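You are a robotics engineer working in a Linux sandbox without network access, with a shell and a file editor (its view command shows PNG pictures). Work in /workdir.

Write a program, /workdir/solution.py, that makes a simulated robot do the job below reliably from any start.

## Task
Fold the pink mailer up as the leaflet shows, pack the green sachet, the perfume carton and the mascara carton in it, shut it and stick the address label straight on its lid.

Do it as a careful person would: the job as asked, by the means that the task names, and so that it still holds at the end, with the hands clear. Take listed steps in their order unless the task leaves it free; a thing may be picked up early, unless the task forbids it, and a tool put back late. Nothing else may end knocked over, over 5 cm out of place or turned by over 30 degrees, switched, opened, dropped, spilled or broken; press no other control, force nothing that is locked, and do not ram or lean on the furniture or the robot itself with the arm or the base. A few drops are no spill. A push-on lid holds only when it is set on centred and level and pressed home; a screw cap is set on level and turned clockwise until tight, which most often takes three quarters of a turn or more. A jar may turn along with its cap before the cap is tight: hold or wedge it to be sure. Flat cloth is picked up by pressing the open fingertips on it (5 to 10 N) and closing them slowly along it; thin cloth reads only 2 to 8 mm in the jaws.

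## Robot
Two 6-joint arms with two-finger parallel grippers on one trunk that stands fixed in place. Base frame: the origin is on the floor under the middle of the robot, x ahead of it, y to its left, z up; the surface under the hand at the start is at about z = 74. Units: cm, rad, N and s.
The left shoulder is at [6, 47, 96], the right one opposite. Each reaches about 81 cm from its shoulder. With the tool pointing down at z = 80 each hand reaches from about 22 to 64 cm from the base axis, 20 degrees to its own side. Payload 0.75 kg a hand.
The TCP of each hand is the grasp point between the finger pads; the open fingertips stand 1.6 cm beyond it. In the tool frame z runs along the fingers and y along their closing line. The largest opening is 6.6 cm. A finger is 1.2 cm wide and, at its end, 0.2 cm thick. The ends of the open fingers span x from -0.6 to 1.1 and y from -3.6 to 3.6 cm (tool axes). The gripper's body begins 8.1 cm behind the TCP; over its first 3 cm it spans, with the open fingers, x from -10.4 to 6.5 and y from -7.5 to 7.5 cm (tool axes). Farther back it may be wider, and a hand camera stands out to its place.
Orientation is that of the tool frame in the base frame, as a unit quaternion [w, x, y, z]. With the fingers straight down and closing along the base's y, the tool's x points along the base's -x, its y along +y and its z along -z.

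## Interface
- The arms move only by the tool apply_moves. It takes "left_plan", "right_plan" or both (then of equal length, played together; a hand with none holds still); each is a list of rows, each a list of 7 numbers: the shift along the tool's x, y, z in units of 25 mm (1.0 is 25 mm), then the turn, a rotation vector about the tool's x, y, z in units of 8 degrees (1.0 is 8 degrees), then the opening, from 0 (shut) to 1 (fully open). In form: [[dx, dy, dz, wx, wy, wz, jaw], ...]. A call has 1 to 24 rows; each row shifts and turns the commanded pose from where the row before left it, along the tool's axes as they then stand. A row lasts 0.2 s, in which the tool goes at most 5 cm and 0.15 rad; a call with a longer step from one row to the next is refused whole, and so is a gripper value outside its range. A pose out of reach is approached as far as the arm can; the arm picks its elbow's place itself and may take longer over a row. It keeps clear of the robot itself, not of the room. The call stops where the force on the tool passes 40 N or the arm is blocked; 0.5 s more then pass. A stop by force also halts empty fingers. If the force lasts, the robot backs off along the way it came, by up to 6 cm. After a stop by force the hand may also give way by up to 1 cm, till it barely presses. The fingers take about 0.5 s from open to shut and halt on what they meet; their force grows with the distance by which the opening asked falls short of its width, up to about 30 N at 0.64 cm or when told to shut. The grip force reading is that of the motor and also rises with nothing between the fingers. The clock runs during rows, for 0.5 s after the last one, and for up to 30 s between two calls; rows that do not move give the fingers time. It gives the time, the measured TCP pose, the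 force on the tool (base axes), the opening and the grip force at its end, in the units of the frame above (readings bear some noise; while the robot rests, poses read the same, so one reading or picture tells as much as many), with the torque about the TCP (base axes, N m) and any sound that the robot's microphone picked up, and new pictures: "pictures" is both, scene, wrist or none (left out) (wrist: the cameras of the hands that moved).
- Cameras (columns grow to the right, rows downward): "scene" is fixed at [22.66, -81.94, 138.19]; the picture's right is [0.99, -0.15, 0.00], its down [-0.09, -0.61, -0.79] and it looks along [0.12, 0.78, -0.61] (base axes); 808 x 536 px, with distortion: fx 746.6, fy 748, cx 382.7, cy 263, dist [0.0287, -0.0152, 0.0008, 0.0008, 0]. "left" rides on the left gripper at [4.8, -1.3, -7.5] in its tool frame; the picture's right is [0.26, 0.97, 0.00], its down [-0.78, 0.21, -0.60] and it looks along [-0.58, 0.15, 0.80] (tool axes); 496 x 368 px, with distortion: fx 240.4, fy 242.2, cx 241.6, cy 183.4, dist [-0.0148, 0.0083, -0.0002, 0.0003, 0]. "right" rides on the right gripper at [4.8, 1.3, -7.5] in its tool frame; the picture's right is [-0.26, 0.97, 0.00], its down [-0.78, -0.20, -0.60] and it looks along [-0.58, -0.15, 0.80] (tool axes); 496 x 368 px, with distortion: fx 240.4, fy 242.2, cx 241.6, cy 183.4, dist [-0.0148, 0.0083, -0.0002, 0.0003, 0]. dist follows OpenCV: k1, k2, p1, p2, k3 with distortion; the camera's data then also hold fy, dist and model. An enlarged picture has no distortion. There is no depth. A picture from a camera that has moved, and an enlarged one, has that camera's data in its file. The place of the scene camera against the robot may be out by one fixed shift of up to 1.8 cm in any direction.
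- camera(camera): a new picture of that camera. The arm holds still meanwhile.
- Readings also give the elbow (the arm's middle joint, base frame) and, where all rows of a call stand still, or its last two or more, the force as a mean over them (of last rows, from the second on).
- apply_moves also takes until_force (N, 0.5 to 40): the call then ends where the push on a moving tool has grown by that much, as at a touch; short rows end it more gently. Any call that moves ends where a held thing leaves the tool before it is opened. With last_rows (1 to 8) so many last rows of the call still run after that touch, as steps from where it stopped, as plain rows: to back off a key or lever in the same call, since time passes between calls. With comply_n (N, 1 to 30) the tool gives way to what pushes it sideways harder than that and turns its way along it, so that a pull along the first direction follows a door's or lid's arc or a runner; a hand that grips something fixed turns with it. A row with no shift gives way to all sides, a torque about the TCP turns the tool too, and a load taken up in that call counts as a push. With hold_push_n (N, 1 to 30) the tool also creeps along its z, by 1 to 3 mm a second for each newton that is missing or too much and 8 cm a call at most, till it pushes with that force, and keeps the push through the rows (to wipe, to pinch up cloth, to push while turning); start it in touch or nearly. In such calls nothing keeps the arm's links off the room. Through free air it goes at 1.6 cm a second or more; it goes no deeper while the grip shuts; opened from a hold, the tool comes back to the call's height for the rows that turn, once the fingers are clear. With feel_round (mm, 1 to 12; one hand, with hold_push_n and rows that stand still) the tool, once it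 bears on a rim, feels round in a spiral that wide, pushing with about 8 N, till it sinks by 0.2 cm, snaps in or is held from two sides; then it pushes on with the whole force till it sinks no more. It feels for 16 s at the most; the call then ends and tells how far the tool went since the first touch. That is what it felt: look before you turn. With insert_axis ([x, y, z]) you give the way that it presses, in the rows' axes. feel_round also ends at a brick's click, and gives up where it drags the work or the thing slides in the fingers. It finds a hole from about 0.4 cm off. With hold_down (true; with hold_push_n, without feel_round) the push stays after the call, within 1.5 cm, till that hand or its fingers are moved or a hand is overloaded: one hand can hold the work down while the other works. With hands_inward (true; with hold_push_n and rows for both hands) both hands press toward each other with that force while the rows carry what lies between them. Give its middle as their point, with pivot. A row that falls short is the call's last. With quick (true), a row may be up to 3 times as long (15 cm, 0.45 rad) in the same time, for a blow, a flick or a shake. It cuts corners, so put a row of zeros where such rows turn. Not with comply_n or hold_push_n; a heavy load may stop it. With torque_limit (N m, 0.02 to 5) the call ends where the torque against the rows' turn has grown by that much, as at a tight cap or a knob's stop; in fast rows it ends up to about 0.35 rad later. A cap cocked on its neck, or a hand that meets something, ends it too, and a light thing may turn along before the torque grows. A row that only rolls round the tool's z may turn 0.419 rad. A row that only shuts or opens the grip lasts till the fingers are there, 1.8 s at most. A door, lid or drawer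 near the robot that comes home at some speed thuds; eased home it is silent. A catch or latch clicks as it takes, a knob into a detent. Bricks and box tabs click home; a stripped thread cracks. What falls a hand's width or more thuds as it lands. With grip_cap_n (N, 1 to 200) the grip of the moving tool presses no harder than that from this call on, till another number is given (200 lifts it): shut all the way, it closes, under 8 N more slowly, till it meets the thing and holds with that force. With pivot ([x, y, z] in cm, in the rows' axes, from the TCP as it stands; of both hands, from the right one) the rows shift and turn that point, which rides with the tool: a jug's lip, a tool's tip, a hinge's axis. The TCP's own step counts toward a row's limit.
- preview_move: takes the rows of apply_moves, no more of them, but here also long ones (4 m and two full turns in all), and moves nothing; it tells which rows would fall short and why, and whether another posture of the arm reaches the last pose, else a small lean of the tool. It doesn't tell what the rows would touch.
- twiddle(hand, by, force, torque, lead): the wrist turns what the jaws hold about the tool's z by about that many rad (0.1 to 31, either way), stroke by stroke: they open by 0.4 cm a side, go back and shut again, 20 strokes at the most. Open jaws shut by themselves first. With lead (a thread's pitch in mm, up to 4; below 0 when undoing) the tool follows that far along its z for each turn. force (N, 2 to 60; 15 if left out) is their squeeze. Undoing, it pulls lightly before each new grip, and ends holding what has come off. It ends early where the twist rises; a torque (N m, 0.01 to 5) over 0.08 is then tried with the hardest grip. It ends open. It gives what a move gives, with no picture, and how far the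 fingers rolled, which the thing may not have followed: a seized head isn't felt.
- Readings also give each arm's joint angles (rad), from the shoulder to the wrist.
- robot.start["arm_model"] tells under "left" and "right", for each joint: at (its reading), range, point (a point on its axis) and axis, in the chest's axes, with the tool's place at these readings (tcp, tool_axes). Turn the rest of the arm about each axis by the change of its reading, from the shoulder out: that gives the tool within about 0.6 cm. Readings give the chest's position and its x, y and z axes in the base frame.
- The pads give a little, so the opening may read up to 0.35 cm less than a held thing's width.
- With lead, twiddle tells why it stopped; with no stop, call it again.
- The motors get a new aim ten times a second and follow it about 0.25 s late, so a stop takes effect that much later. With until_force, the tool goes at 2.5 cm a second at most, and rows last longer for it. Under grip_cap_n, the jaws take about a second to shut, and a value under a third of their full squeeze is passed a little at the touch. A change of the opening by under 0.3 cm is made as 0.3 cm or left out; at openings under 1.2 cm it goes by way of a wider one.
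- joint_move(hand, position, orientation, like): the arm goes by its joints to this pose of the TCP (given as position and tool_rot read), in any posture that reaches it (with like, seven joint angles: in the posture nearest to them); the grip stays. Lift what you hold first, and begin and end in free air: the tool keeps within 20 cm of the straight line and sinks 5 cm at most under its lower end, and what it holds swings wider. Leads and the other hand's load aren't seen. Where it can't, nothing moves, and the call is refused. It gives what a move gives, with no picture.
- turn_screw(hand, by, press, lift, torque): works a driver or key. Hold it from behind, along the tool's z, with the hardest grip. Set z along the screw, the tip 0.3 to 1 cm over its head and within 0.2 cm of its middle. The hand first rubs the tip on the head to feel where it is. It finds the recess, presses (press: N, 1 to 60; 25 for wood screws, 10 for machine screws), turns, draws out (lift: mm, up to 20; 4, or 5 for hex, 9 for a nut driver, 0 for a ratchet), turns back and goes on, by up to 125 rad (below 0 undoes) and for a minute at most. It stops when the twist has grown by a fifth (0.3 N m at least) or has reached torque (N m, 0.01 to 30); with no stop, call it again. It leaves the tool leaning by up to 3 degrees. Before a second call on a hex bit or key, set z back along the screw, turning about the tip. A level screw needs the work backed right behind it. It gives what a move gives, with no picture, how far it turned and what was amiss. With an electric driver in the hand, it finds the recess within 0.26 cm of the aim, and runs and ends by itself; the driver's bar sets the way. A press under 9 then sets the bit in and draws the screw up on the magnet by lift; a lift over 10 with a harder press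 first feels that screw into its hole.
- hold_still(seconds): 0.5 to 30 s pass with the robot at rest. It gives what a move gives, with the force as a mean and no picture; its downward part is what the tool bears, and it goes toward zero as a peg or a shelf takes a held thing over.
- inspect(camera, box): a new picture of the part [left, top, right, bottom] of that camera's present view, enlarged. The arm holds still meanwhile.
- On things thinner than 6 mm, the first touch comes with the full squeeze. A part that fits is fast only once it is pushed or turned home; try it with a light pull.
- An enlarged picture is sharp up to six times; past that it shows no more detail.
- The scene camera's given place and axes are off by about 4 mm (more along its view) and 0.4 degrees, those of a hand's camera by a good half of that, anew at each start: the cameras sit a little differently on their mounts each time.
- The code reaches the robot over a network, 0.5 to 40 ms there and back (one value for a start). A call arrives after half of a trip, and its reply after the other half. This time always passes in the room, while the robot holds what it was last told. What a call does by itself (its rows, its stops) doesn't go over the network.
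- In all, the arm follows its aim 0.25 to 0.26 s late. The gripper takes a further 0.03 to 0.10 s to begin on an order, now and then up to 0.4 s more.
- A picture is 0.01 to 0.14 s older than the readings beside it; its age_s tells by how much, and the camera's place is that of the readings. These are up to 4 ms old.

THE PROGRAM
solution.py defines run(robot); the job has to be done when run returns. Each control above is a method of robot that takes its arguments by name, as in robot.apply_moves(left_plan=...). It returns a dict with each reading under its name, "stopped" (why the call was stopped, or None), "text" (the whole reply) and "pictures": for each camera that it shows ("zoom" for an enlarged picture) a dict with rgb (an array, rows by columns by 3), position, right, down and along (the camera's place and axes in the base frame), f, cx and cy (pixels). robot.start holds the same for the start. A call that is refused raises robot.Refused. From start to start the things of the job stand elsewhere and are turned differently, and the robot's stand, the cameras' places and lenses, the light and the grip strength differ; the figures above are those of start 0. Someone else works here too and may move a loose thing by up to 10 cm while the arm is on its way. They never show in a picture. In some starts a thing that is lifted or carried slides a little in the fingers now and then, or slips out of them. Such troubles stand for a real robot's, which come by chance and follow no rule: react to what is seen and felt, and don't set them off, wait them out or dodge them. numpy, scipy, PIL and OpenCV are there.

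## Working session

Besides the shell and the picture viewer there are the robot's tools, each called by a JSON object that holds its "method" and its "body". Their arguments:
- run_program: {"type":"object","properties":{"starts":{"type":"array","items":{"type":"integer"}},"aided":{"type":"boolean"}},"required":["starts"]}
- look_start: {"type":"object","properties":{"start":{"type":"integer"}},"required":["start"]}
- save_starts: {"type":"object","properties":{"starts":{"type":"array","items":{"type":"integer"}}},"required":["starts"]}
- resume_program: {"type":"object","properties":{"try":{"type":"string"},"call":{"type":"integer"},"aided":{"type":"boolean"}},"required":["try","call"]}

Start 0 reads:
clock: 0.0
left_position: [35.19, 0.69, 98.76]
left_tool_rot: [-0.007, 0.003, 1.0, 0.01]
left_wrist_force: [-0.7, -0.3, 0.0]
left_ft_torque: [-0.05, 0.0, -0.01]
left_grip_width: 6.59
left_gripper_force: 0.0
left_joint angles: [1.007, 0.817, 0.0, 0.536, 0.002, 1.813, 1.0]
left_elbow: [19.79, 25.11, 112.21]
right_position: [34.17, -28.85, 101.66]
right_tool_rot: [-0.008, -0.001, 1.0, -0.005]
right_wrist_force: [-0.5, 1.3, -0.7]
right_ft_torque: [0.02, -0.01, -0.03]
right_grip_width: 6.59
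right_gripper_force: 0.1
right_joint angles: [0.572, -0.056, 0.0, 1.782, 0.0, 1.435, 0.569]
right_elbow: [9.6, -44.69, 126.31]
chest position: [-0.0, 0.01, 95.99]
chest axes: [[1.0, 0.0, 0.0], [0.0, 1.0, 0.0], [0.0, 0.0, 1.0]]
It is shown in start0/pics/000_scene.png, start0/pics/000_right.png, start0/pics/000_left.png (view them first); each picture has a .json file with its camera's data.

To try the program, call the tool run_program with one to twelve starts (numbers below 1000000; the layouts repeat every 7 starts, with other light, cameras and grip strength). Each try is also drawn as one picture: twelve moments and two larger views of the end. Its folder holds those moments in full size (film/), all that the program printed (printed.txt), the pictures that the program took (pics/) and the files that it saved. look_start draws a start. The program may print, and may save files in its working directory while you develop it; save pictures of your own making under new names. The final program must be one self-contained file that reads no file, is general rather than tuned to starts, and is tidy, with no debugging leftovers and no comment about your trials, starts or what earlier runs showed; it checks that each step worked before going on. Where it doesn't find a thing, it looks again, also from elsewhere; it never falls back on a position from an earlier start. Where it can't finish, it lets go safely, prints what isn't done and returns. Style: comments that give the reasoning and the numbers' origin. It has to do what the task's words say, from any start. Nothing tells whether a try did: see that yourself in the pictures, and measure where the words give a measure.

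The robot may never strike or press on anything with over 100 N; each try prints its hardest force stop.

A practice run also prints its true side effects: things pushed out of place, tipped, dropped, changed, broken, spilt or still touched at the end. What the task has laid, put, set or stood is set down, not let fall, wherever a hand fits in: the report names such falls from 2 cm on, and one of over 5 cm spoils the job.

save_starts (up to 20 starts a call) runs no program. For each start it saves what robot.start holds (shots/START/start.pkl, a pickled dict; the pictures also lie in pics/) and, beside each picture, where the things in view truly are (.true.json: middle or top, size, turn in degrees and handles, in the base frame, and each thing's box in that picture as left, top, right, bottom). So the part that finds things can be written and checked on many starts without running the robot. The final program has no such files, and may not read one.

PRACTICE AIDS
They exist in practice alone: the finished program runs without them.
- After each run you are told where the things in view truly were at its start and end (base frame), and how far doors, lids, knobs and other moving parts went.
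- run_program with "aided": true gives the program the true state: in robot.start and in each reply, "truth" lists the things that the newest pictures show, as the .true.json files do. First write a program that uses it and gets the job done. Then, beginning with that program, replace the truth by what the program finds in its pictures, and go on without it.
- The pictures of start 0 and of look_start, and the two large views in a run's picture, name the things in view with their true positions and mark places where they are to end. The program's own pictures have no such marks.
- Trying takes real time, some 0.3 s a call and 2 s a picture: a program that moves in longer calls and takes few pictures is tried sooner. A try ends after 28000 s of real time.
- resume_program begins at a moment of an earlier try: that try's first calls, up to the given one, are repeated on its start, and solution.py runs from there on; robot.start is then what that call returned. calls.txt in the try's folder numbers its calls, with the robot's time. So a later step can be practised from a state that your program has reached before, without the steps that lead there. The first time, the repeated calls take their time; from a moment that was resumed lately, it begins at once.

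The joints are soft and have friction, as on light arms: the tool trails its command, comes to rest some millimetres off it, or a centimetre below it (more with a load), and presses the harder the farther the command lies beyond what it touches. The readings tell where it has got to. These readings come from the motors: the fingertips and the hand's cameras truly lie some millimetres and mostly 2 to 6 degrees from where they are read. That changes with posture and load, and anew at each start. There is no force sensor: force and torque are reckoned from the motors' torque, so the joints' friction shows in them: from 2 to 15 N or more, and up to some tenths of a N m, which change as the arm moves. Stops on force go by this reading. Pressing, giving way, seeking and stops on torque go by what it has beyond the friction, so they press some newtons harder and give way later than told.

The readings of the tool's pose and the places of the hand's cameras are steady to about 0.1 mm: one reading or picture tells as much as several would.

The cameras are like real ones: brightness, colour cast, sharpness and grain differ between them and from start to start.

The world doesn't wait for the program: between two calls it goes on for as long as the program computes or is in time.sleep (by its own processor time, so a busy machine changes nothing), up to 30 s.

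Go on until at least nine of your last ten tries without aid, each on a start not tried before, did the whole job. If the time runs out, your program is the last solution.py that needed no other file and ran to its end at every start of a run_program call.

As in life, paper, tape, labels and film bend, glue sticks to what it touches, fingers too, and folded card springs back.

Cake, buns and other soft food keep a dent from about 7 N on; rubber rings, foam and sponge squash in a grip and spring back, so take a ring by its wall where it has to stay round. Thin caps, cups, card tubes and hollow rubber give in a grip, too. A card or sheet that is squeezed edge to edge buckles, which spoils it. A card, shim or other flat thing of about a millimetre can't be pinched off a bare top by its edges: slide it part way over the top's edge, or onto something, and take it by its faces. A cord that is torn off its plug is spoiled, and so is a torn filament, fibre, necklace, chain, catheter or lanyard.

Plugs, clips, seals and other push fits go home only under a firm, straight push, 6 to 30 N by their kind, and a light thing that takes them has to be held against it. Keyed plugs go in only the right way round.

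```bash
cd /workdir; ls -laR . | head -50; cat start0/pics/*.json; nproc; free -g; python3 -c "import cv2, scipy, numpy; print(cv2.__version__, scipy.__version__, numpy.__version__)"
```

```text
.:
total 16
drwxr-xr-x  4 agent agent 4096 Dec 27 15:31 .
drwxr-xr-x 22 root  root  4096 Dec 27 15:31 ..
drwxr-xr-x  2 agent agent 4096 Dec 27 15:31 pics
drwxr-xr-x  3 agent agent 4096 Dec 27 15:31 start0

./pics:
total 8
drwxr-xr-x 2 agent agent 4096 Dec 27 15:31 .
drwxr-xr-x 4 agent agent 4096 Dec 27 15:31 ..

./start0:
total 12
drwxr-xr-x 3 agent agent 4096 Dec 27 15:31 .
drwxr-xr-x 4 agent agent 4096 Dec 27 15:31 ..
drwxr-xr-x 2 agent agent 4096 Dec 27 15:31 pics

./start0/pics:
total 1152
drwxr-xr-x 2 agent agent   4096 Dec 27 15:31 .
drwxr-xr-x 3 agent agent   4096 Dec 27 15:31 ..
-rw-r--r-- 1 agent agent    275 Jan  1  1970 000_left.json
-rw-r--r-- 1 agent agent 258569 Jan  1  1970 000_left.png
-rw-r--r-- 1 agent agent    276 Jan  1  1970 000_right.json
-rw-r--r-- 1 agent agent 210055 Jan  1  1970 000_right.png
-rw-r--r-- 1 agent agent    274 Jan  1  1970 000_scene.json
-rw-r--r-- 1 agent agent 683457 Jan  1  1970 000_scene.png
{"position": [30.54, -0.67, 106.38], "right": [-0.2505, 0.9678, 0.0223], "down": [0.7852, 0.1897, 0.5896], "along": [0.5663, 0.1652, -0.8075], "f": 240.4, "cx": 241.6, "cy": 183.4, "fy": 242.2, "dist": [-0.0148, 0.0083, -0.0002, 0.0003, 0], "model": "radial", "age_s": 0.047}{"position": [29.58, -27.52, 109.28], "right": [0.2528, 0.9674, -0.0148], "down": [0.7858, -0.1964, 0.5865], "along": [0.5645, -0.16, -0.8098], "f": 240.4, "cx": 241.6, "cy": 183.4, "fy": 242.2, "dist": [-0.0148, 0.0083, -0.0002, 0.0003, 0], "model": "radial", "age_s": 0.027}{"position": [22.66, -81.94, 138.19], "right": [0.989, -0.1479, 0.0], "down": [-0.0906, -0.6059, -0.7904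], "along": [0.1169, 0.7817, -0.6126], "f": 746.6, "cx": 382.7, "cy": 263.0, "fy": 748.0, "dist": [0.0287, -0.0152, 0.0008, 0.0008, 0], "model": "radial", "age_s": 0.023}2
               total        used        free      shared  buff/cache   available
Mem:               3           0           3           0           0           3
Swap:              0           0           0
4.12.0 1.16.1 2.3.5
```

View /workdir/start0/pics/000_scene.png

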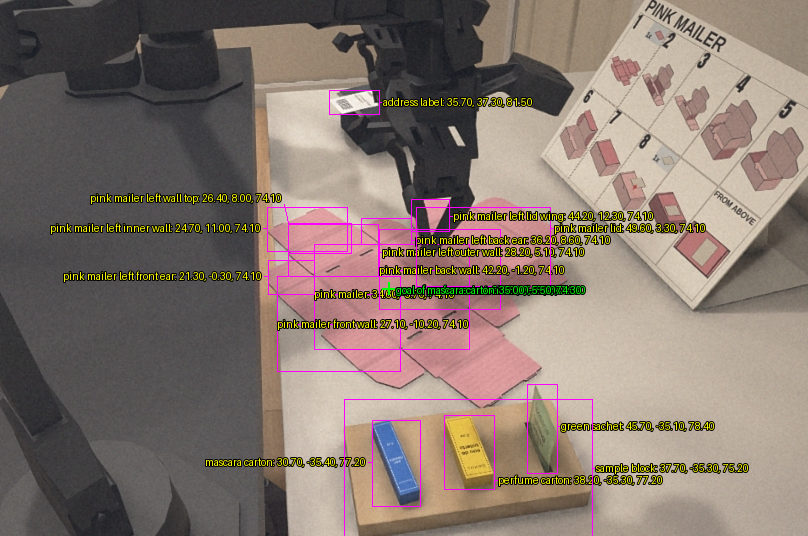

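View /workdir/start0/pics/000_right.png

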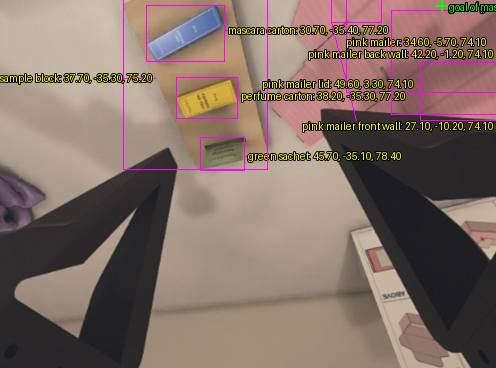

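View /workdir/start0/pics/000_left.png

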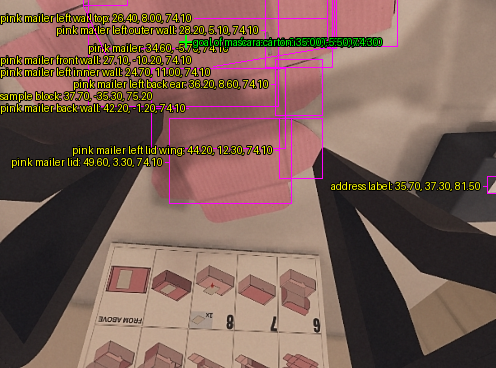

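{"method": "save_starts", "body": {"starts": [0,1,2,3,4,5,6,7,8,9,10,11,12,13]}}

```text
shots/0: start.pkl, pics/000_scene.true.json, pics/000_right.true.json, pics/000_left.true.json
shots/1: start.pkl, pics/000_scene.true.json, pics/000_right.true.json, pics/000_left.true.json
shots/2: start.pkl, pics/000_scene.true.json, pics/000_right.true.json, pics/000_left.true.json
shots/3: start.pkl, pics/000_scene.true.json, pics/000_right.true.json, pics/000_left.true.json
shots/4: start.pkl, pics/000_scene.true.json, pics/000_right.true.json, pics/000_left.true.json
shots/5: start.pkl, pics/000_scene.true.json, pics/000_right.true.json, pics/000_left.true.json
shots/6: start.pkl, pics/000_scene.true.json, pics/000_right.true.json, pics/000_left.true.json
shots/7: start.pkl, pics/000_scene.true.json, pics/000_right.true.json, pics/000_left.true.json
shots/8: start.pkl, pics/000_scene.true.json, pics/000_right.true.json, pics/000_left.true.json
shots/9: start.pkl, pics/000_scene.true.json, pics/000_right.true.json, pics/000_left.true.json
shots/10: start.pkl, pics/000_scene.true.json, pics/000_right.true.json, pics/000_left.true.json
shots/11: start.pkl, pics/000_scene.true.json, pics/000_right.true.json, pics/000_left.true.json
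shots/12: start.pkl, pics/000_scene.true.json, pics/000_right.true.json, pics/000_left.true.json
shots/13: start.pkl, pics/000_scene.true.json, pics/000_right.true.json, pics/000_left.true.json
```

```bash
cd /workdir; ls -R shots/0; cat shots/0/pics/000_scene.true.json; echo; python3 -c "
import pickle
d=pickle.load(open('shots/0/start.pkl','rb'))
for k,v in d.items():
    if k=='pictures':
        for c,p in v.items(): print(c,{a:(b if a!='rgb' else b.shape) for a,b in p.items()})
    else: print(k,':',v)
"
```

```text
shots/0:
pics
start.pkl

shots/0/pics:
000_left.json
000_left.png
000_left.true.json
000_right.json
000_right.png
000_right.true.json
000_scene.json
000_scene.png
000_scene.true.json
{"time_s": 0.0, "things": [{"name": "pink mailer", "centre": [34.6, -5.7, 74.1], "size": [18.6, 11.3, 0.3], "yaw": -59.0, "tilt": 0, "foot_top_z": [74.0, 74.3], "box": [314, 244, 469, 349]}, {"name": "green sachet", "centre": [45.7, -35.1, 78.4], "size": [6.0, 0.6, 8.0], "yaw": -89.0, "tilt": 0, "foot_top_z": [74.4, 82.4], "box": [527, 384, 557, 473]}, {"name": "pink mailer inside", "top": [35.0, -5.5, 74.3], "size": [14.2, 8.6], "yaw": -59.0}, {"name": "perfume carton", "centre": [38.2, -35.3, 77.2], "size": [7.5, 2.8, 1.7], "yaw": -86.0, "tilt": 0, "foot_top_z": [76.4, 78.1], "box": [444, 415, 494, 489]}, {"name": "mascara carton", "centre": [30.7, -35.4, 77.2], "size": [9.0, 2.0, 1.7], "yaw": -80.0, "tilt": 0, "foot_top_z": [76.4, 78.1], "box": [372, 420, 420, 506]}, {"name": "address label", "centre": [35.7, 37.3, 81.5], "size": [6.0, 8.5, 0.0], "yaw": -73.0, "tilt": 0, "foot_top_z": [81.4, 81.6], "box": [329, 90, 379, 114]}, {"name": "pink mailer back wall", "centre": [42.2, -1.2, 74.1], "moves": "turns", "axis": [0.51, -0.86, 0.0], "pivot": [39.5, -2.8, 74.1], "now":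 -0.0, "shut_open": [90.0, 0.0], "box": [379, 229, 500, 309]}, {"name": "pink mailer left back ear", "centre": [36.2, 8.6, 74.1], "handles": [[34.9, 10.1, 74.1]], "moves": "turns", "axis": [0.86, 0.51, 0.0], "pivot": [37.7, 6.6, 74.1], "now": 0.0, "shut_open": [90.0, 0.0], "box": [361, 218, 411, 244]}, {"name": "pink mailer left outer wall", "centre": [28.2, 5.1, 74.1], "moves": "turns", "axis": [0.86, 0.51, 0.0], "pivot": [29.9, 2.3, 74.1], "now": -0.0, "shut_open": [90.0, 0.0], "box": [288, 224, 378, 276]}, {"name": "pink mailer left wall top", "centre": [26.4, 8.0, 74.1], "moves": "turns", "axis": [0.86, 0.51, 0.0], "pivot": [26.6, 7.7, 74.1], "now": 0.0, "shut_open": [90.0, 0.0], "box": [288, 223, 351, 253]}, {"name": "sample block", "centre": [37.7, -35.3, 75.2], "size": [12.0, 23.0, 2.4], "yaw": -89.0, "tilt": 0, "foot_top_z": [74.0, 76.4], "box": [344, 399, 592, 541]}, {"name": "pink mailer front wall", "centre": [27.1, -10.2, 74.1], "moves": "turns", "axis": [-0.51, 0.86, 0.0], "pivot": [29.8, -8.6, 74.1], "now": 0.0, "shut_open": [90.0, 0.0], "box": [277, 276, 400, 371]}, {"name": "pink mailer left front ear", "centre": [21.3, -0.3, 74.1], "handles": [[20.6, 1.6, 74.1]], "moves": "turns", "axis": [0.86, 0.51, 0.0], "pivot": [22.4, -2.5, 74.1], "now": -0.0, "shut_open": [90.0, 0.0], "box": [268, 260, 314, 294]}, {"name": "pink mailer lid", "centre": [49.6, 3.3, 74.1], "moves": "turns", "axis": [0.51, -0.86, 0.0], "pivot": [44.9, 0.5, 74.1], "now": -0.0, "shut_open": [90.0, 0.0], "box": [416, 207, 550, 286]}, {"name": "pink mailer left inner wall", "centre": [24.7, 11.0, 74.1], "handles": [[23.5, 13.0, 74.1]], "moves": "turns", "axis": [0.86, 0.51, 0.0], "pivot": [26.3, 8.3, 74.1], "now": 0.0, "shut_open": [90.0, 0.0], "box": [267, 207, 347, 251]}, {"name": "pink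 mailer left lid wing", "centre": [44.2, 12.3, 74.1], "handles": [[44.1, 14.9, 74.1]], "moves": "turns", "axis": [0.86, 0.51, 0.0], "pivot": [45.3, 10.2, 74.1], "now": 0.0, "shut_open": [90.0, 0.0], "box": [411, 199, 449, 231]}]}
stopped : None
text : clock: 0.0
left_position: [35.19, 0.69, 98.76]
left_tool_rot: [-0.007, 0.003, 1.0, 0.01]
left_wrist_force: [-0.7, -0.3, 0.0]
left_ft_torque: [-0.05, 0.0, -0.01]
left_grip_width: 6.59
left_gripper_force: 0.0
left_joint angles: [1.007, 0.817, 0.0, 0.536, 0.002, 1.813, 1.0]
left_elbow: [19.79, 25.11, 112.21]
right_position: [34.17, -28.85, 101.66]
right_tool_rot: [-0.008, -0.001, 1.0, -0.005]
right_wrist_force: [-0.5, 1.3, -0.7]
right_ft_torque: [0.02, -0.01, -0.03]
right_grip_width: 6.59
right_gripper_force: 0.1
right_joint angles: [0.572, -0.056, 0.0, 1.782, 0.0, 1.435, 0.569]
right_elbow: [9.6, -44.69, 126.31]
chest position: [-0.0, 0.01, 95.99]
chest axes: [[1.0, 0.0, 0.0], [0.0, 1.0, 0.0], [0.0, 0.0, 1.0]]
clock : 0.0
left_position : [35.19, 0.69, 98.76]
left_tool_rot : [-0.007, 0.003, 1.0, 0.01]
left_wrist_force : [-0.7, -0.3, 0.0]
left_ft_torque : [-0.05, 0.0, -0.01]
left_grip_width : 6.59
left_gripper_force : 0.0
left_joint angles : [1.007, 0.817, 0.0, 0.536, 0.002, 1.813, 1.0]
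left_elbow : [19.79, 25.11, 112.21]
right_position : [34.17, -28.85, 101.66]
right_tool_rot : [-0.008, -0.001, 1.0, -0.005]
right_wrist_force : [-0.5, 1.3, -0.7]
right_ft_torque : [0.02, -0.01, -0.03]
right_grip_width : 6.59
right_gripper_force : 0.1
right_joint angles : [0.572, -0.056, 0.0, 1.782, 0.0, 1.435, 0.569]
right_elbow : [9.6, -44.69, 126.31]
chest position : [-0.0, 0.01, 95.99]
chest axes : [[1.0, 0.0, 0.0], [0.0, 1.0, 0.0], [0.0, 0.0, 1.0]]
scene {'position': array([ 22.66, -81.94, 138.19]), 'right': array([ 0.989 , -0.1479,  0.    ]), 'down': array([-0.0906, -0.6059, -0.7904]), 'along': array([ 0.1169,  0.7817, -0.6126]), 'f': 746.6, 'cx': 382.7, 'cy': 263.0, 'fy': 748.0, 'dist': array([ 0.0287, -0.0152,  0.0008,  0.0008,  0.    ]), 'model': 'radial', 'age_s': 0.023, 'rgb': (536, 808, 3)}
right {'position': array([ 29.58, -27.52, 109.28]), 'right': array([ 0.2528,  0.9674, -0.0148]), 'down': array([ 0.7858, -0.1964,  0.5865]), 'along': array([ 0.5645, -0.16  , -0.8098]), 'f': 240.4, 'cx': 241.6, 'cy': 183.4, 'fy': 242.2, 'dist': array([-0.0148,  0.0083, -0.0002,  0.0003,  0.    ]), 'model': 'radial', 'age_s': 0.027, 'rgb': (368, 496, 3)}
left {'position': array([ 30.54,  -0.67, 106.38]), 'right': array([-0.2505,  0.9678,  0.0223]), 'down': array([0.7852, 0.1897, 0.5896]), 'along': array([ 0.5663,  0.1652, -0.8075]), 'f': 240.4, 'cx': 241.6, 'cy': 183.4, 'fy': 242.2, 'dist': array([-0.0148,  0.0083, -0.0002,  0.0003,  0.    ]), 'model': 'radial', 'age_s': 0.047, 'rgb': (368, 496, 3)}
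arm_model : {'left': {'at': [1.00758, 0.81612, 0.0, 0.53599, 0.00227, 1.8141, 1.00077], 'range': [[-3.05433, 3.05433], [-1.81514, 1.22173], [0.0, 0.0], [0.03491, 3.10669], [-3.05433, 3.05433], [-1.8326, 2.19911], [-3.05433, 3.05433]], 'point': [[6.0, 47.0, -4.81], [6.0, 47.0, 0.0], [6.0, 47.0, 0.0], [19.85, 25.07, 16.21], [30.27, 8.56, 20.55], [35.49, 0.31, 22.72], [35.33, 0.52, 12.25]], 'axis': [[0.0, 0.0, -1.0], [0.8455, 0.534, 0.0], [0.0, 0.0, 0.0], [0.8455, 0.534, 0.0], [-0.5213, 0.8254, -0.2168], [0.8458, 0.5336, -0.0021], [0.015, -0.0197, 0.9997]], 'slides': [False, False, False, False, False, False, False], 'tcp': [35.19, 0.7, 2.75], 'tool_axes': [[-0.9999, 0.0064, 0.0143], [0.0066, 0.9998, 0.0196], [-0.0142, 0.0197, -0.9997]]}, 'right': {'at': [0.57212, -0.05568, 0.0, 1.7825, -0.00017, 1.43501, 0.56915], 'range': [[-3.05433, 3.05433], [-1.81514, 1.22173], [0.0, 0.0], [0.03491, 3.10669], [-3.05433, 3.05433], [-1.8326, 2.19911], [-3.05433, 3.05433]], 'point': [[6.0, -47.0, -4.8], [6.0, -47.0, 0.0], [6.0, -47.0, 0.0], [9.6, -44.68, 30.28], [26.21, -33.99, 27.18], [34.51, -28.64, 25.62], [34.34, -28.76, 15.15]], 'axis': [[0.0, 0.0, 1.0], [-0.5414, 0.8408, 0.0], [0.0, 0.0, 0.0], [-0.5414, 0.8408, 0.0], [0.8306, 0.5348, -0.1554], [-0.5414, 0.8408, -0.0002], [-0.0169, -0.0111, -0.9998]], 'slides': [False, False, False, False, False, False, False], 'tcp': [34.18, -28.86, 5.65], 'tool_axes': [[-0.9999, -0.0021, 0.0161], [-0.0023, 0.9999, -0.0111], [-0.0161, -0.0111, -0.9998]]}}
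```

View /workdir/shots/0/pics/000_scene.png

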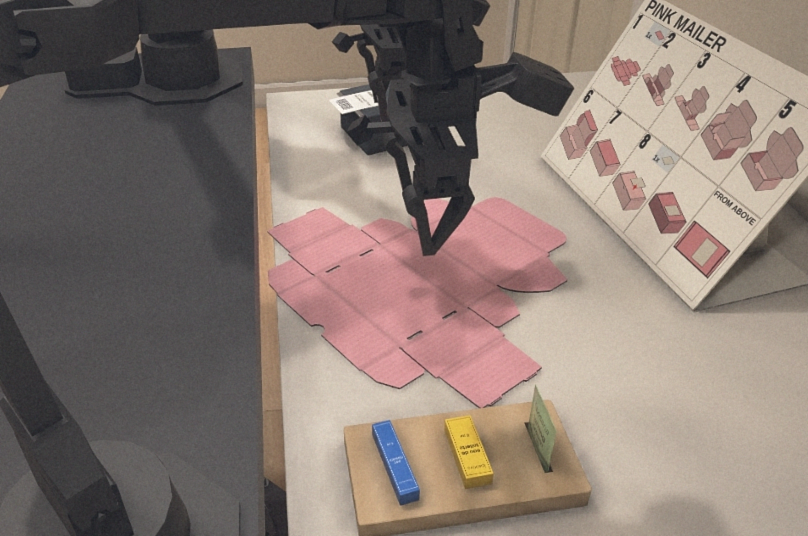

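```bash
cd /workdir; mkdir -p dev; python3 -c "
import cv2, numpy as np
ims=[cv2.imread(f'shots/{i}/pics/000_scene.png') for i in range(8)]
print([i.shape for i in ims])
ims=[cv2.resize(i,(808,536)) for i in ims]
cv2.imwrite('dev/m1.png',np.vstack([np.hstack(ims[0:2]),np.hstack(ims[2:4])]))
cv2.imwrite('dev/m2.png',np.vstack([np.hstack(ims[4:6]),np.hstack(ims[6:8])]))
"
python3 -c "
import json,glob
for i in range(14):
    seen={}
    for c in ['scene','left','right']:
        for t in json.load(open(f'shots/{i}/pics/000_{c}.true.json'))['things']:
            seen[t['name']]=t
    print('---',i)
    for n,t in seen.items():
        if 'moves' in t: continue
        print('  ',n,t.get('centre',t.get('top')),t.get('size'),t.get('yaw'),t.get('tilt'))
"
```

```text
[(536, 808, 3), (536, 808, 3), (536, 808, 3), (536, 808, 3), (536, 808, 3), (536, 808, 3), (536, 808, 3), (536, 808, 3)]
--- 0
   pink mailer [34.6, -5.7, 74.1] [18.6, 11.3, 0.3] -59.0 0
   green sachet [45.7, -35.1, 78.4] [6.0, 0.6, 8.0] -89.0 0
   pink mailer inside [35.0, -5.5, 74.3] [14.2, 8.6] -59.0 None
   perfume carton [38.2, -35.3, 77.2] [7.5, 2.8, 1.7] -86.0 0
   mascara carton [30.7, -35.4, 77.2] [9.0, 2.0, 1.7] -80.0 0
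   address label [35.7, 37.3, 81.5] [6.0, 8.5, 0.0] -73.0 0
   sample block [37.7, -35.3, 75.2] [12.0, 23.0, 2.4] -89.0 0
--- 1
   pink mailer [35.0, -4.4, 74.1] [18.6, 11.3, 0.3] -60.0 0
   green sachet [48.2, -32.6, 78.4] [6.0, 0.6, 8.0] -91.0 0
   pink mailer inside [35.4, -4.2, 74.3] [14.2, 8.6] -60.0 None
   perfume carton [40.7, -32.4, 77.2] [7.5, 2.8, 1.7] -89.0 0
   mascara carton [33.2, -32.3, 77.2] [9.0, 2.0, 1.7] -83.0 0
   address label [39.2, 38.8, 81.5] [6.0, 8.5, 0.0] -110.0 0
   sample block [40.2, -32.4, 75.2] [12.0, 23.0, 2.4] -91.0 0
--- 2
   pink mailer [37.0, -1.5, 74.1] [18.6, 11.3, 0.3] -85.0 0
   green sachet [46.6, -34.2, 78.4] [6.0, 0.6, 8.0] -90.0 0
   pink mailer inside [37.4, -1.5, 74.3] [14.2, 8.6] -85.0 None
   perfume carton [39.1, -34.2, 77.2] [7.5, 2.8, 1.7] -87.0 0
   mascara carton [31.6, -34.2, 77.2] [9.0, 2.0, 1.7] -81.0 0
   address label [38.8, 37.5, 81.5] [6.0, 8.5, 0.0] -105.0 0
--- 3
   pink mailer [35.9, -0.2, 74.1] [18.6, 11.3, 0.3] -84.0 0
   green sachet [50.6, -35.1, 78.4] [6.0, 0.6, 8.0] -103.0 0
   pink mailer inside [36.3, -0.2, 74.3] [14.2, 8.6] -84.0 None
   perfume carton [43.3, -33.5, 77.2] [7.5, 2.8, 1.7] -100.0 0
   mascara carton [36.0, -31.8, 77.2] [9.0, 2.0, 1.7] -94.0 0
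   address label [39.7, 38.1, 81.5] [6.0, 8.5, 0.0] -116.0 0
   sample block [42.8, -33.3, 75.2] [12.0, 23.0, 2.4] -103.0 0
--- 4
   pink mailer [35.2, 2.4, 74.1] [18.6, 11.3, 0.3] -67.0 0
   green sachet [48.5, -32.4, 78.4] [6.0, 0.6, 8.0] -75.0 0
   pink mailer inside [35.6, 2.5, 74.3] [14.2, 8.6] -67.0 None
   perfume carton [41.2, -34.3, 77.2] [7.5, 2.8, 1.7] -73.0 0
   mascara carton [33.9, -36.2, 77.2] [9.0, 2.0, 1.7] -67.0 0
   address label [34.3, 39.5, 81.5] [6.0, 8.5, 0.0] -99.0 0
   sample block [40.7, -34.5, 75.2] [12.0, 23.0, 2.4] -75.0 0
--- 5
   pink mailer [36.6, 3.9, 74.1] [18.6, 11.3, 0.3] -123.0 0
   green sachet [45.9, -33.4, 78.4] [6.0, 0.6, 8.0] -95.0 0
   pink mailer inside [36.9, 3.7, 74.3] [14.2, 8.6] -123.0 None
   perfume carton [38.5, -32.7, 77.2] [7.5, 2.8, 1.7] -92.0 0
   mascara carton [31.0, -32.0, 77.2] [9.0, 2.0, 1.7] -86.0 0
   address label [43.8, 37.4, 81.5] [6.0, 8.5, 0.0] -104.0 0
   sample block [38.0, -32.7, 75.2] [12.0, 23.0, 2.4] -95.0 0
--- 6
   pink mailer [35.6, 2.9, 74.1] [18.6, 11.3, 0.3] -103.0 0
   green sachet [46.9, -32.9, 78.4] [6.0, 0.6, 8.0] -79.0 0
   pink mailer inside [36.0, 2.8, 74.3] [14.2, 8.6] -103.0 None
   perfume carton [39.6, -34.4, 77.2] [7.5, 2.8, 1.7] -76.0 0
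   mascara carton [32.2, -35.8, 77.2] [9.0, 2.0, 1.7] -70.0 0
   address label [35.5, 40.6, 81.5] [6.0, 8.5, 0.0] -120.0 0
   sample block [39.1, -34.5, 75.2] [12.0, 23.0, 2.4] -79.0 0
--- 7
   pink mailer [34.6, -5.7, 74.1] [18.6, 11.3, 0.3] -59.0 0
   green sachet [45.7, -35.1, 78.4] [6.0, 0.6, 8.0] -89.0 0
   pink mailer inside [35.0, -5.5, 74.3] [14.2, 8.6] -59.0 None
   perfume carton [38.2, -35.3, 77.2] [7.5, 2.8, 1.7] -86.0 0
   mascara carton [30.7, -35.4, 77.2] [9.0, 2.0, 1.7] -80.0 0
   address label [35.7, 37.3, 81.5] [6.0, 8.5, 0.0] -73.0 0
--- 8
   pink mailer [35.1, -4.4, 74.1] [18.6, 11.3, 0.3] -60.0 0
   green sachet [48.2, -32.6, 78.4] [6.0, 0.6, 8.0] -91.0 0
   pink mailer inside [35.4, -4.2, 74.3] [14.2, 8.6] -60.0 None
   perfume carton [40.7, -32.4, 77.2] [7.5, 2.8, 1.7] -89.0 0
   mascara carton [33.2, -32.2, 77.2] [9.0, 2.0, 1.7] -83.0 0
   address label [39.2, 38.8, 81.5] [6.0, 8.5, 0.0] -110.0 0
--- 9
   pink mailer [37.0, -1.5, 74.1] [18.6, 11.3, 0.3] -85.0 0
   green sachet [46.6, -34.2, 78.4] [6.0, 0.6, 8.0] -90.0 0
   pink mailer inside [37.4, -1.5, 74.3] [14.2, 8.6] -85.0 None
   perfume carton [39.1, -34.2, 77.2] [7.5, 2.8, 1.7] -87.0 0
   mascara carton [31.6, -34.2, 77.2] [9.0, 2.0, 1.7] -81.0 0
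   address label [38.8, 37.5, 81.5] [6.0, 8.5, 0.0] -105.0 0
--- 10
   pink mailer [35.9, -0.2, 74.1] [18.6, 11.3, 0.3] -84.0 0
   green sachet [50.6, -35.1, 78.4] [6.0, 0.6, 8.0] -103.0 0
   pink mailer inside [36.3, -0.2, 74.3] [14.2, 8.6] -84.0 None
   perfume carton [43.3, -33.5, 77.2] [7.5, 2.8, 1.7] -100.0 0
   mascara carton [36.0, -31.8, 77.2] [9.0, 2.0, 1.7] -94.0 0
   address label [39.7, 38.1, 81.5] [6.0, 8.5, 0.0] -116.0 0
   sample block [42.8, -33.3, 75.2] [12.0, 23.0, 2.4] -103.0 0
--- 11
   pink mailer [35.2, 2.4, 74.1] [18.6, 11.3, 0.3] -67.0 0
   green sachet [48.5, -32.4, 78.4] [6.0, 0.6, 8.0] -75.0 0
   pink mailer inside [35.6, 2.5, 74.3] [14.2, 8.6] -67.0 None
   perfume carton [41.2, -34.3, 77.2] [7.5, 2.8, 1.7] -73.0 0
   mascara carton [34.0, -36.2, 77.2] [9.0, 2.0, 1.7] -67.0 0
   address label [34.3, 39.5, 81.5] [6.0, 8.5, 0.0] -99.0 0
   sample block [40.7, -34.4, 75.2] [12.0, 23.0, 2.4] -75.0 0
--- 12
   pink mailer [36.6, 3.9, 74.1] [18.6, 11.3, 0.3] -123.0 0
   green sachet [45.9, -33.4, 78.4] [6.0, 0.6, 8.0] -95.0 0
   pink mailer inside [36.9, 3.7, 74.3] [14.2, 8.6] -123.0 None
   perfume carton [38.5, -32.7, 77.2] [7.5, 2.8, 1.7] -92.0 0
   mascara carton [31.0, -32.0, 77.2] [9.0, 2.0, 1.7] -86.0 0
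   address label [43.8, 37.4, 81.5] [6.0, 8.5, 0.0] -104.0 0
   sample block [38.0, -32.7, 75.2] [12.0, 23.0, 2.4] -95.0 0
--- 13
   pink mailer [35.6, 2.9, 74.1] [18.6, 11.3, 0.3] -103.0 0
   green sachet [46.9, -32.9, 78.4] [6.0, 0.6, 8.0] -79.0 0
   pink mailer inside [36.0, 2.8, 74.3] [14.2, 8.6] -103.0 None
   perfume carton [39.6, -34.4, 77.2] [7.5, 2.8, 1.7] -76.0 0
   mascara carton [32.2, -35.8, 77.2] [9.0, 2.0, 1.7] -70.0 0
   address label [35.5, 40.6, 81.5] [6.0, 8.5, 0.0] -120.0 0
   sample block [39.1, -34.5, 75.2] [12.0, 23.0, 2.4] -79.0 0
```

View /workdir/dev/m1.png

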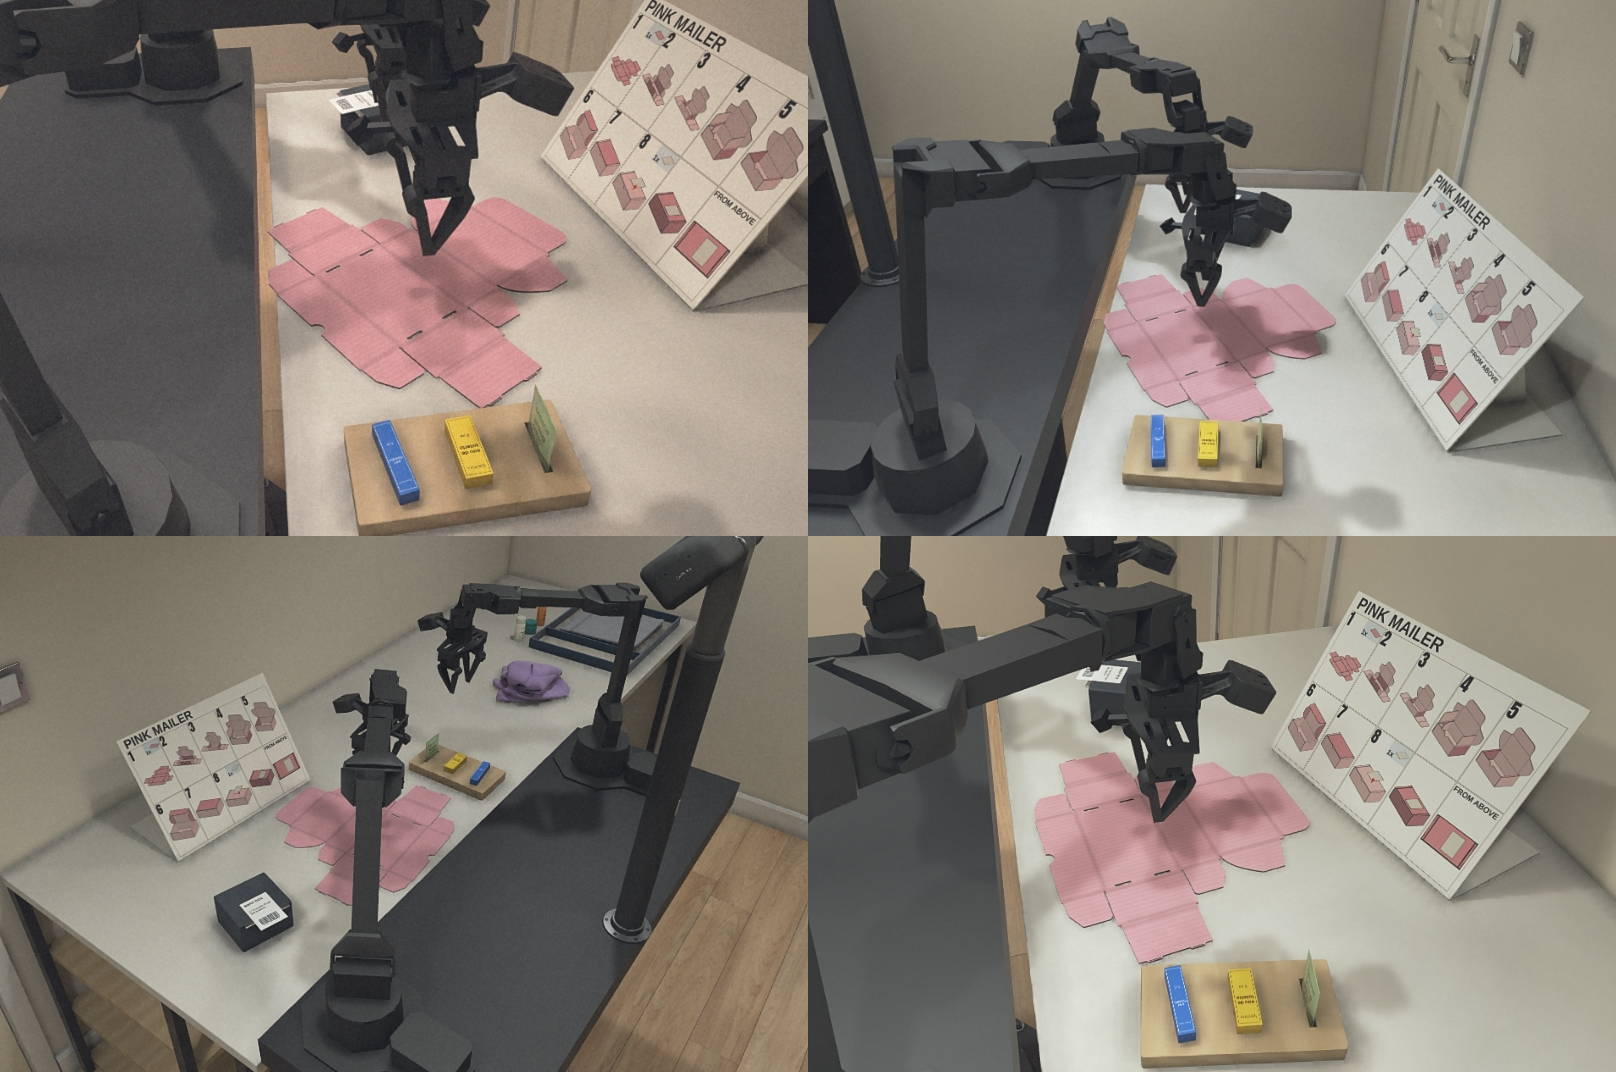

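View /workdir/dev/m2.png

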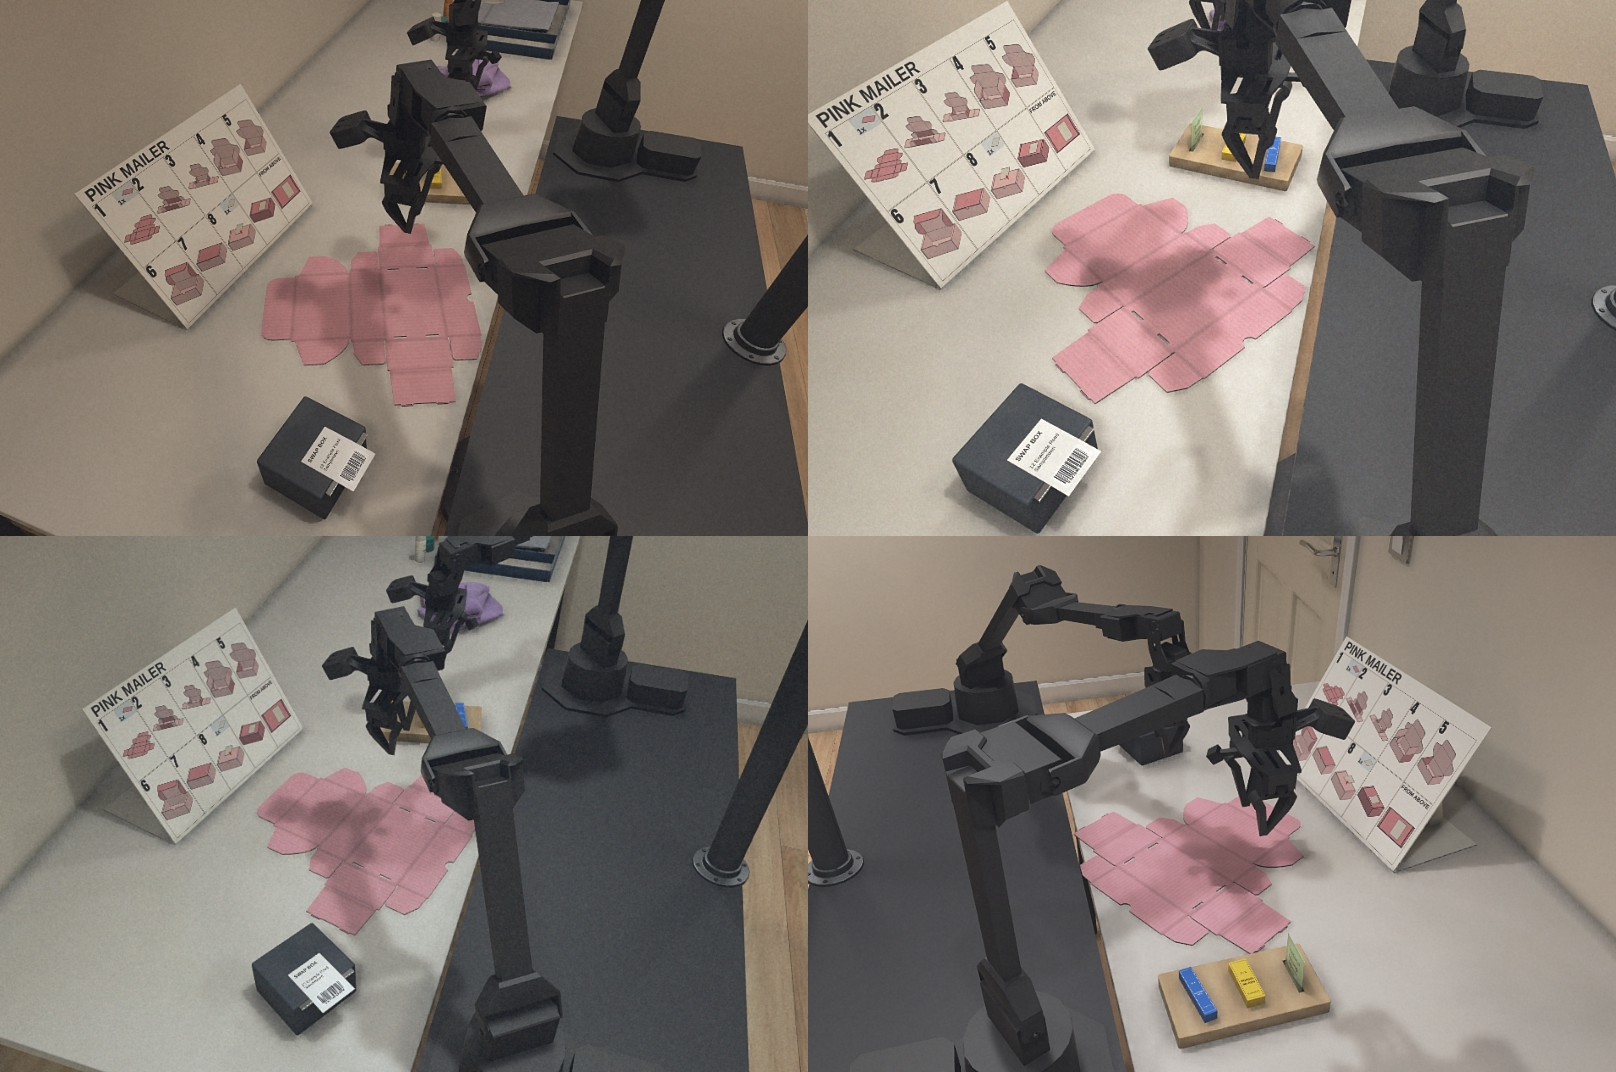

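```bash
cd /workdir; cat > solution.py <<'EOF'
import numpy as np, json, os, sys
def run(robot):
    print(os.getcwd(), sys.version, os.listdir('.'))
    print([m for m in dir(robot) if not m.startswith('_')])
    print(robot.start.keys())
    for t in robot.start['truth']: print(t)
    r=robot.inspect(camera='scene',box=[460,50,790,370])
    print(r['text']); print(r.keys())
    print({k:(v if k!='rgb' else v.shape) for k,v in r['pictures']['zoom'].items()})
    r=robot.inspect(camera='scene',box=[480,100,630,220])
    r=robot.inspect(camera='scene',box=[600,130,770,270])
    r=robot.inspect(camera='scene',box=[470,170,600,290])
    r=robot.inspect(camera='scene',box=[560,230,700,360])
    r=robot.inspect(camera='scene',box=[210,190,520,440])
EOF
```

```text
(no output)
```

{"method": "run_program", "body": {"starts": [3], "aided": true}}

```text
start 3: the program ran to its end; ended at 0 s after 6 calls; force stops 0; side effects: none; picture: runs/002_start3/film.png
truly, at the start (base frame, cm): pink mailer middle [35.9, -0.2, 74.1], turned -84.0 degrees; green sachet middle [50.6, -35.1, 78.4], turned -103.0 degrees; pink mailer inside top [36.3, -0.2, 74.3], turned -84.0 degrees; perfume carton middle [43.3, -33.5, 77.2], turned -100.0 degrees; mascara carton middle [36.0, -31.8, 77.2], turned -94.0 degrees; address label middle [39.7, 38.1, 81.5], turned -116.0 degrees; pink mailer right inner wall middle [37.8, -19.5, 74.1], turned to 0.0 degrees (shut 90.0, open 0.0); pink mailer right wall top middle [37.5, -16.1, 74.1], turned to 0.0 degrees (shut 90.0, open 0.0); pink mailer right outer wall middle [37.1, -12.6, 74.1], turned to -0.0 degrees (shut 90.0, open 0.0); pink mailer right front ear middle [28.4, -12.5, 74.1], turned to -0.0 degrees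 (shut 90.0, open 0.0); sample block middle [42.8, -33.3, 75.2], turned -103.0 degrees; pink mailer left outer wall middle [34.7, 12.2, 74.1], turned to -0.0 degrees (shut 90.0, open 0.0); pink mailer right back ear middle [45.7, -10.8, 74.1], turned to 0.0 degrees (shut 90.0, open 0.0); pink mailer left wall top middle [34.3, 15.7, 74.1], turned to 0.0 degrees (shut 90.0, open 0.0); pink mailer left front ear middle [26.1, 10.4, 74.1], turned to -0.0 degrees (shut 90.0, open 0.0); pink mailer left back ear middle [43.4, 12.1, 74.1], turned to 0.0 degrees (shut 90.0, open 0.0)
truly, at the end (base frame, cm): pink mailer middle [35.9, -0.2, 74.1], turned -84.0 degrees; green sachet middle [50.6, -35.1, 78.4], turned -103.0 degrees; pink mailer inside top [36.3, -0.2, 74.3], turned -84.0 degrees; perfume carton middle [43.3, -33.5, 77.2], turned -100.0 degrees; mascara carton middle [36.0, -31.8, 77.2], turned -94.0 degrees; address label middle [39.7, 38.1, 81.5], turned -116.0 degrees; pink mailer right inner wall middle [37.8, -19.5, 74.1], turned to 0.0 degrees (shut 90.0, open 0.0); pink mailer right wall top middle [37.5, -16.1, 74.1], turned to 0.0 degrees (shut 90.0, open 0.0); pink mailer right outer wall middle [37.1, -12.6, 74.1], turned to -0.0 degrees (shut 90.0, open 0.0); pink mailer right front ear middle [28.4, -12.5, 74.1], turned to -0.0 degrees (shut 90.0, open 0.0); sample block middle [42.8, -33.3, 75.2], turned -103.0 degrees; pink mailer left outer wall middle [34.7, 12.2, 74.1], turned to -0.0 degrees (shut 90.0, open 0.0); pink mailer right back ear middle [45.7, -10.8, 74.1], turned to 0.0 degrees (shut 90.0, open 0.0); pink mailer left wall top middle [34.3, 15.7, 74.1], turned to 0.0 degrees (shut 90.0, open 0.0); pink mailer left front ear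 middle [26.1, 10.4, 74.1], turned to -0.0 degrees (shut 90.0, open 0.0); pink mailer left back ear middle [43.4, 12.1, 74.1], turned to 0.0 degrees (shut 90.0, open 0.0)
truly, parts that move: pink mailer right inner wall turns from 90 (shut) to 0 (open) degrees: 0 at the start, 0 to 0 on the way, 0 at the end; pink mailer right wall top turns from 90 (shut) to 0 (open) degrees: 0 at the start, 0 to 0 on the way, 0 at the end; pink mailer right outer wall turns from 90 (shut) to 0 (open) degrees: -0 at the start, -0 to -0 on the way, -0 at the end; pink mailer right front ear turns from 90 (shut) to 0 (open) degrees: -0 at the start, -0 to -0 on the way, -0 at the end; pink mailer left outer wall turns from 90 (shut) to 0 (open) degrees: -0 at the start, -0 to -0 on the way, -0 at the end; pink mailer right back ear turns from 90 (shut) to 0 (open) degrees: 0 at the start, 0 to 0 on the way, 0 at the end; pink mailer left wall top turns from 90 (shut) to 0 (open) degrees: 0 at the start, 0 to 0 on the way, 0 at the end; pink mailer left front ear turns from 90 (shut) to 0 (open) degrees: -0 at the start, -0 to -0 on the way, -0 at the end
_top_z': [76.4, 78.1]}
{'name': 'address label', 'centre': [39.7, 38.1, 81.5], 'size': [6.0, 8.5, 0.0], 'yaw': -116.0, 'tilt': 0, 'foot_top_z': [81.4, 81.6]}
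{'name': 'pink mailer right inner wall', 'centre': [37.8, -19.5, 74.1], 'handles': [[38.1, -21.8, 74.1]], 'moves': 'turns', 'axis': [-1.0, -0.1, 0.0], 'pivot': [37.5, -16.4, 74.1], 'now': 0.0, 'shut_open': [90.0, 0.0]}
{'name': 'pink mailer right wall top', 'centre': [37.5, -16.1, 74.1], 'moves': 'turns', 'axis': [-1.0, -0.1, 0.0], 'pivot': [37.4, -15.7, 74.1], 'now': 0.0, 'shut_open': [90.0, 0.0]}
{'name': 'pink mailer right outer wall', 'centre': [37.1, -12.6, 74.1], 'moves': 'turns', 'axis': [-1.0, -0.1, 0.0], 'pivot': [36.8, -9.5, 74.1], 'now': -0.0, 'shut_open': [90.0, 0.0]}
{'name': 'pink mailer right front ear', 'centre': [28.4, -12.5, 74.1], 'handles': [[29.0, -14.4, 74.1]], 'moves': 'turns', 'axis': [-1.0, -0.1, 0.0], 'pivot': [28.0, -10.0, 74.1], 'now': -0.0, 'shut_open': [90.0, 0.0]}
{'name': 'sample block', 'centre': [42.8, -33.3, 75.2], 'size': [12.0, 23.0, 2.4], 'yaw': -103.0, 'tilt': 0, 'foot_top_z': [74.0, 76.4]}
{'name': 'pink mailer left outer wall', 'centre': [34.7, 12.2, 74.1], 'moves': 'turns', 'axis': [1.0, 0.1, 0.0], 'pivot': [35.0, 9.1, 74.1], 'now': -0.0, 'shut_open': [90.0, 0.0]}
{'name': 'pink mailer right back ear', 'centre': [45.7, -10.8, 74.1], 'handles': [[45.5, -12.7, 74.1]], 'moves': 'turns', 'axis': [-1.0, -0.1, 0.0], 'pivot': [45.6, -8.3, 74.1], 'now': 0.0, 'shut_open': [90.0, 0.0]}
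{'name': 'pink mailer left wall top', 'centre': [34.3, 15.7, 74.1], 'moves': 'turns', 'axis': [1.0, 0.1, 0.0], 'pivot': [34.4, 15.4, 74.1], 'now': 0.0, 'shut_open': [90.0, 0.0]}
{'name': 'pink mailer left front ear', 'centre': [26.1, 10.4, 74.1], 'handles': [[26.3, 12.4, 74.1]], 'moves': 'turns', 'axis': [1.0, 0.1, 0.0], 'pivot': [26.2, 7.9, 74.1], 'now': -0.0, 'shut_open': [90.0, 0.0]}
{'name': 'pink mailer left back ear', 'centre': [43.4, 12.1, 74.1], 'handles': [[42.8, 14.0, 74.1]], 'moves': 'turns', 'axis': [1.0, 0.1, 0.0], 'pivot': [43.8, 9.6, 74.1], 'now': 0.0, 'shut_open': [90.0, 0.0]}
1.69 times; it has an f, cx and cy of its own
dict_keys(['stopped', 'text', '1.69 times; it has an f, cx and cy of its own', 'truth', 'pictures'])
{'position': array([ 23.32, -75.38, 143.94]), 'right': array([ 0.9619, -0.2733,  0.    ]), 'down': array([-0.1739, -0.6122, -0.7713]), 'along': array([ 0.2108,  0.742 , -0.6364]), 'f': 1140.3, 'cx': 89.1, 'cy': 358.3, 'age_s': 0.115, 'rgb': (539, 808, 3)}
```

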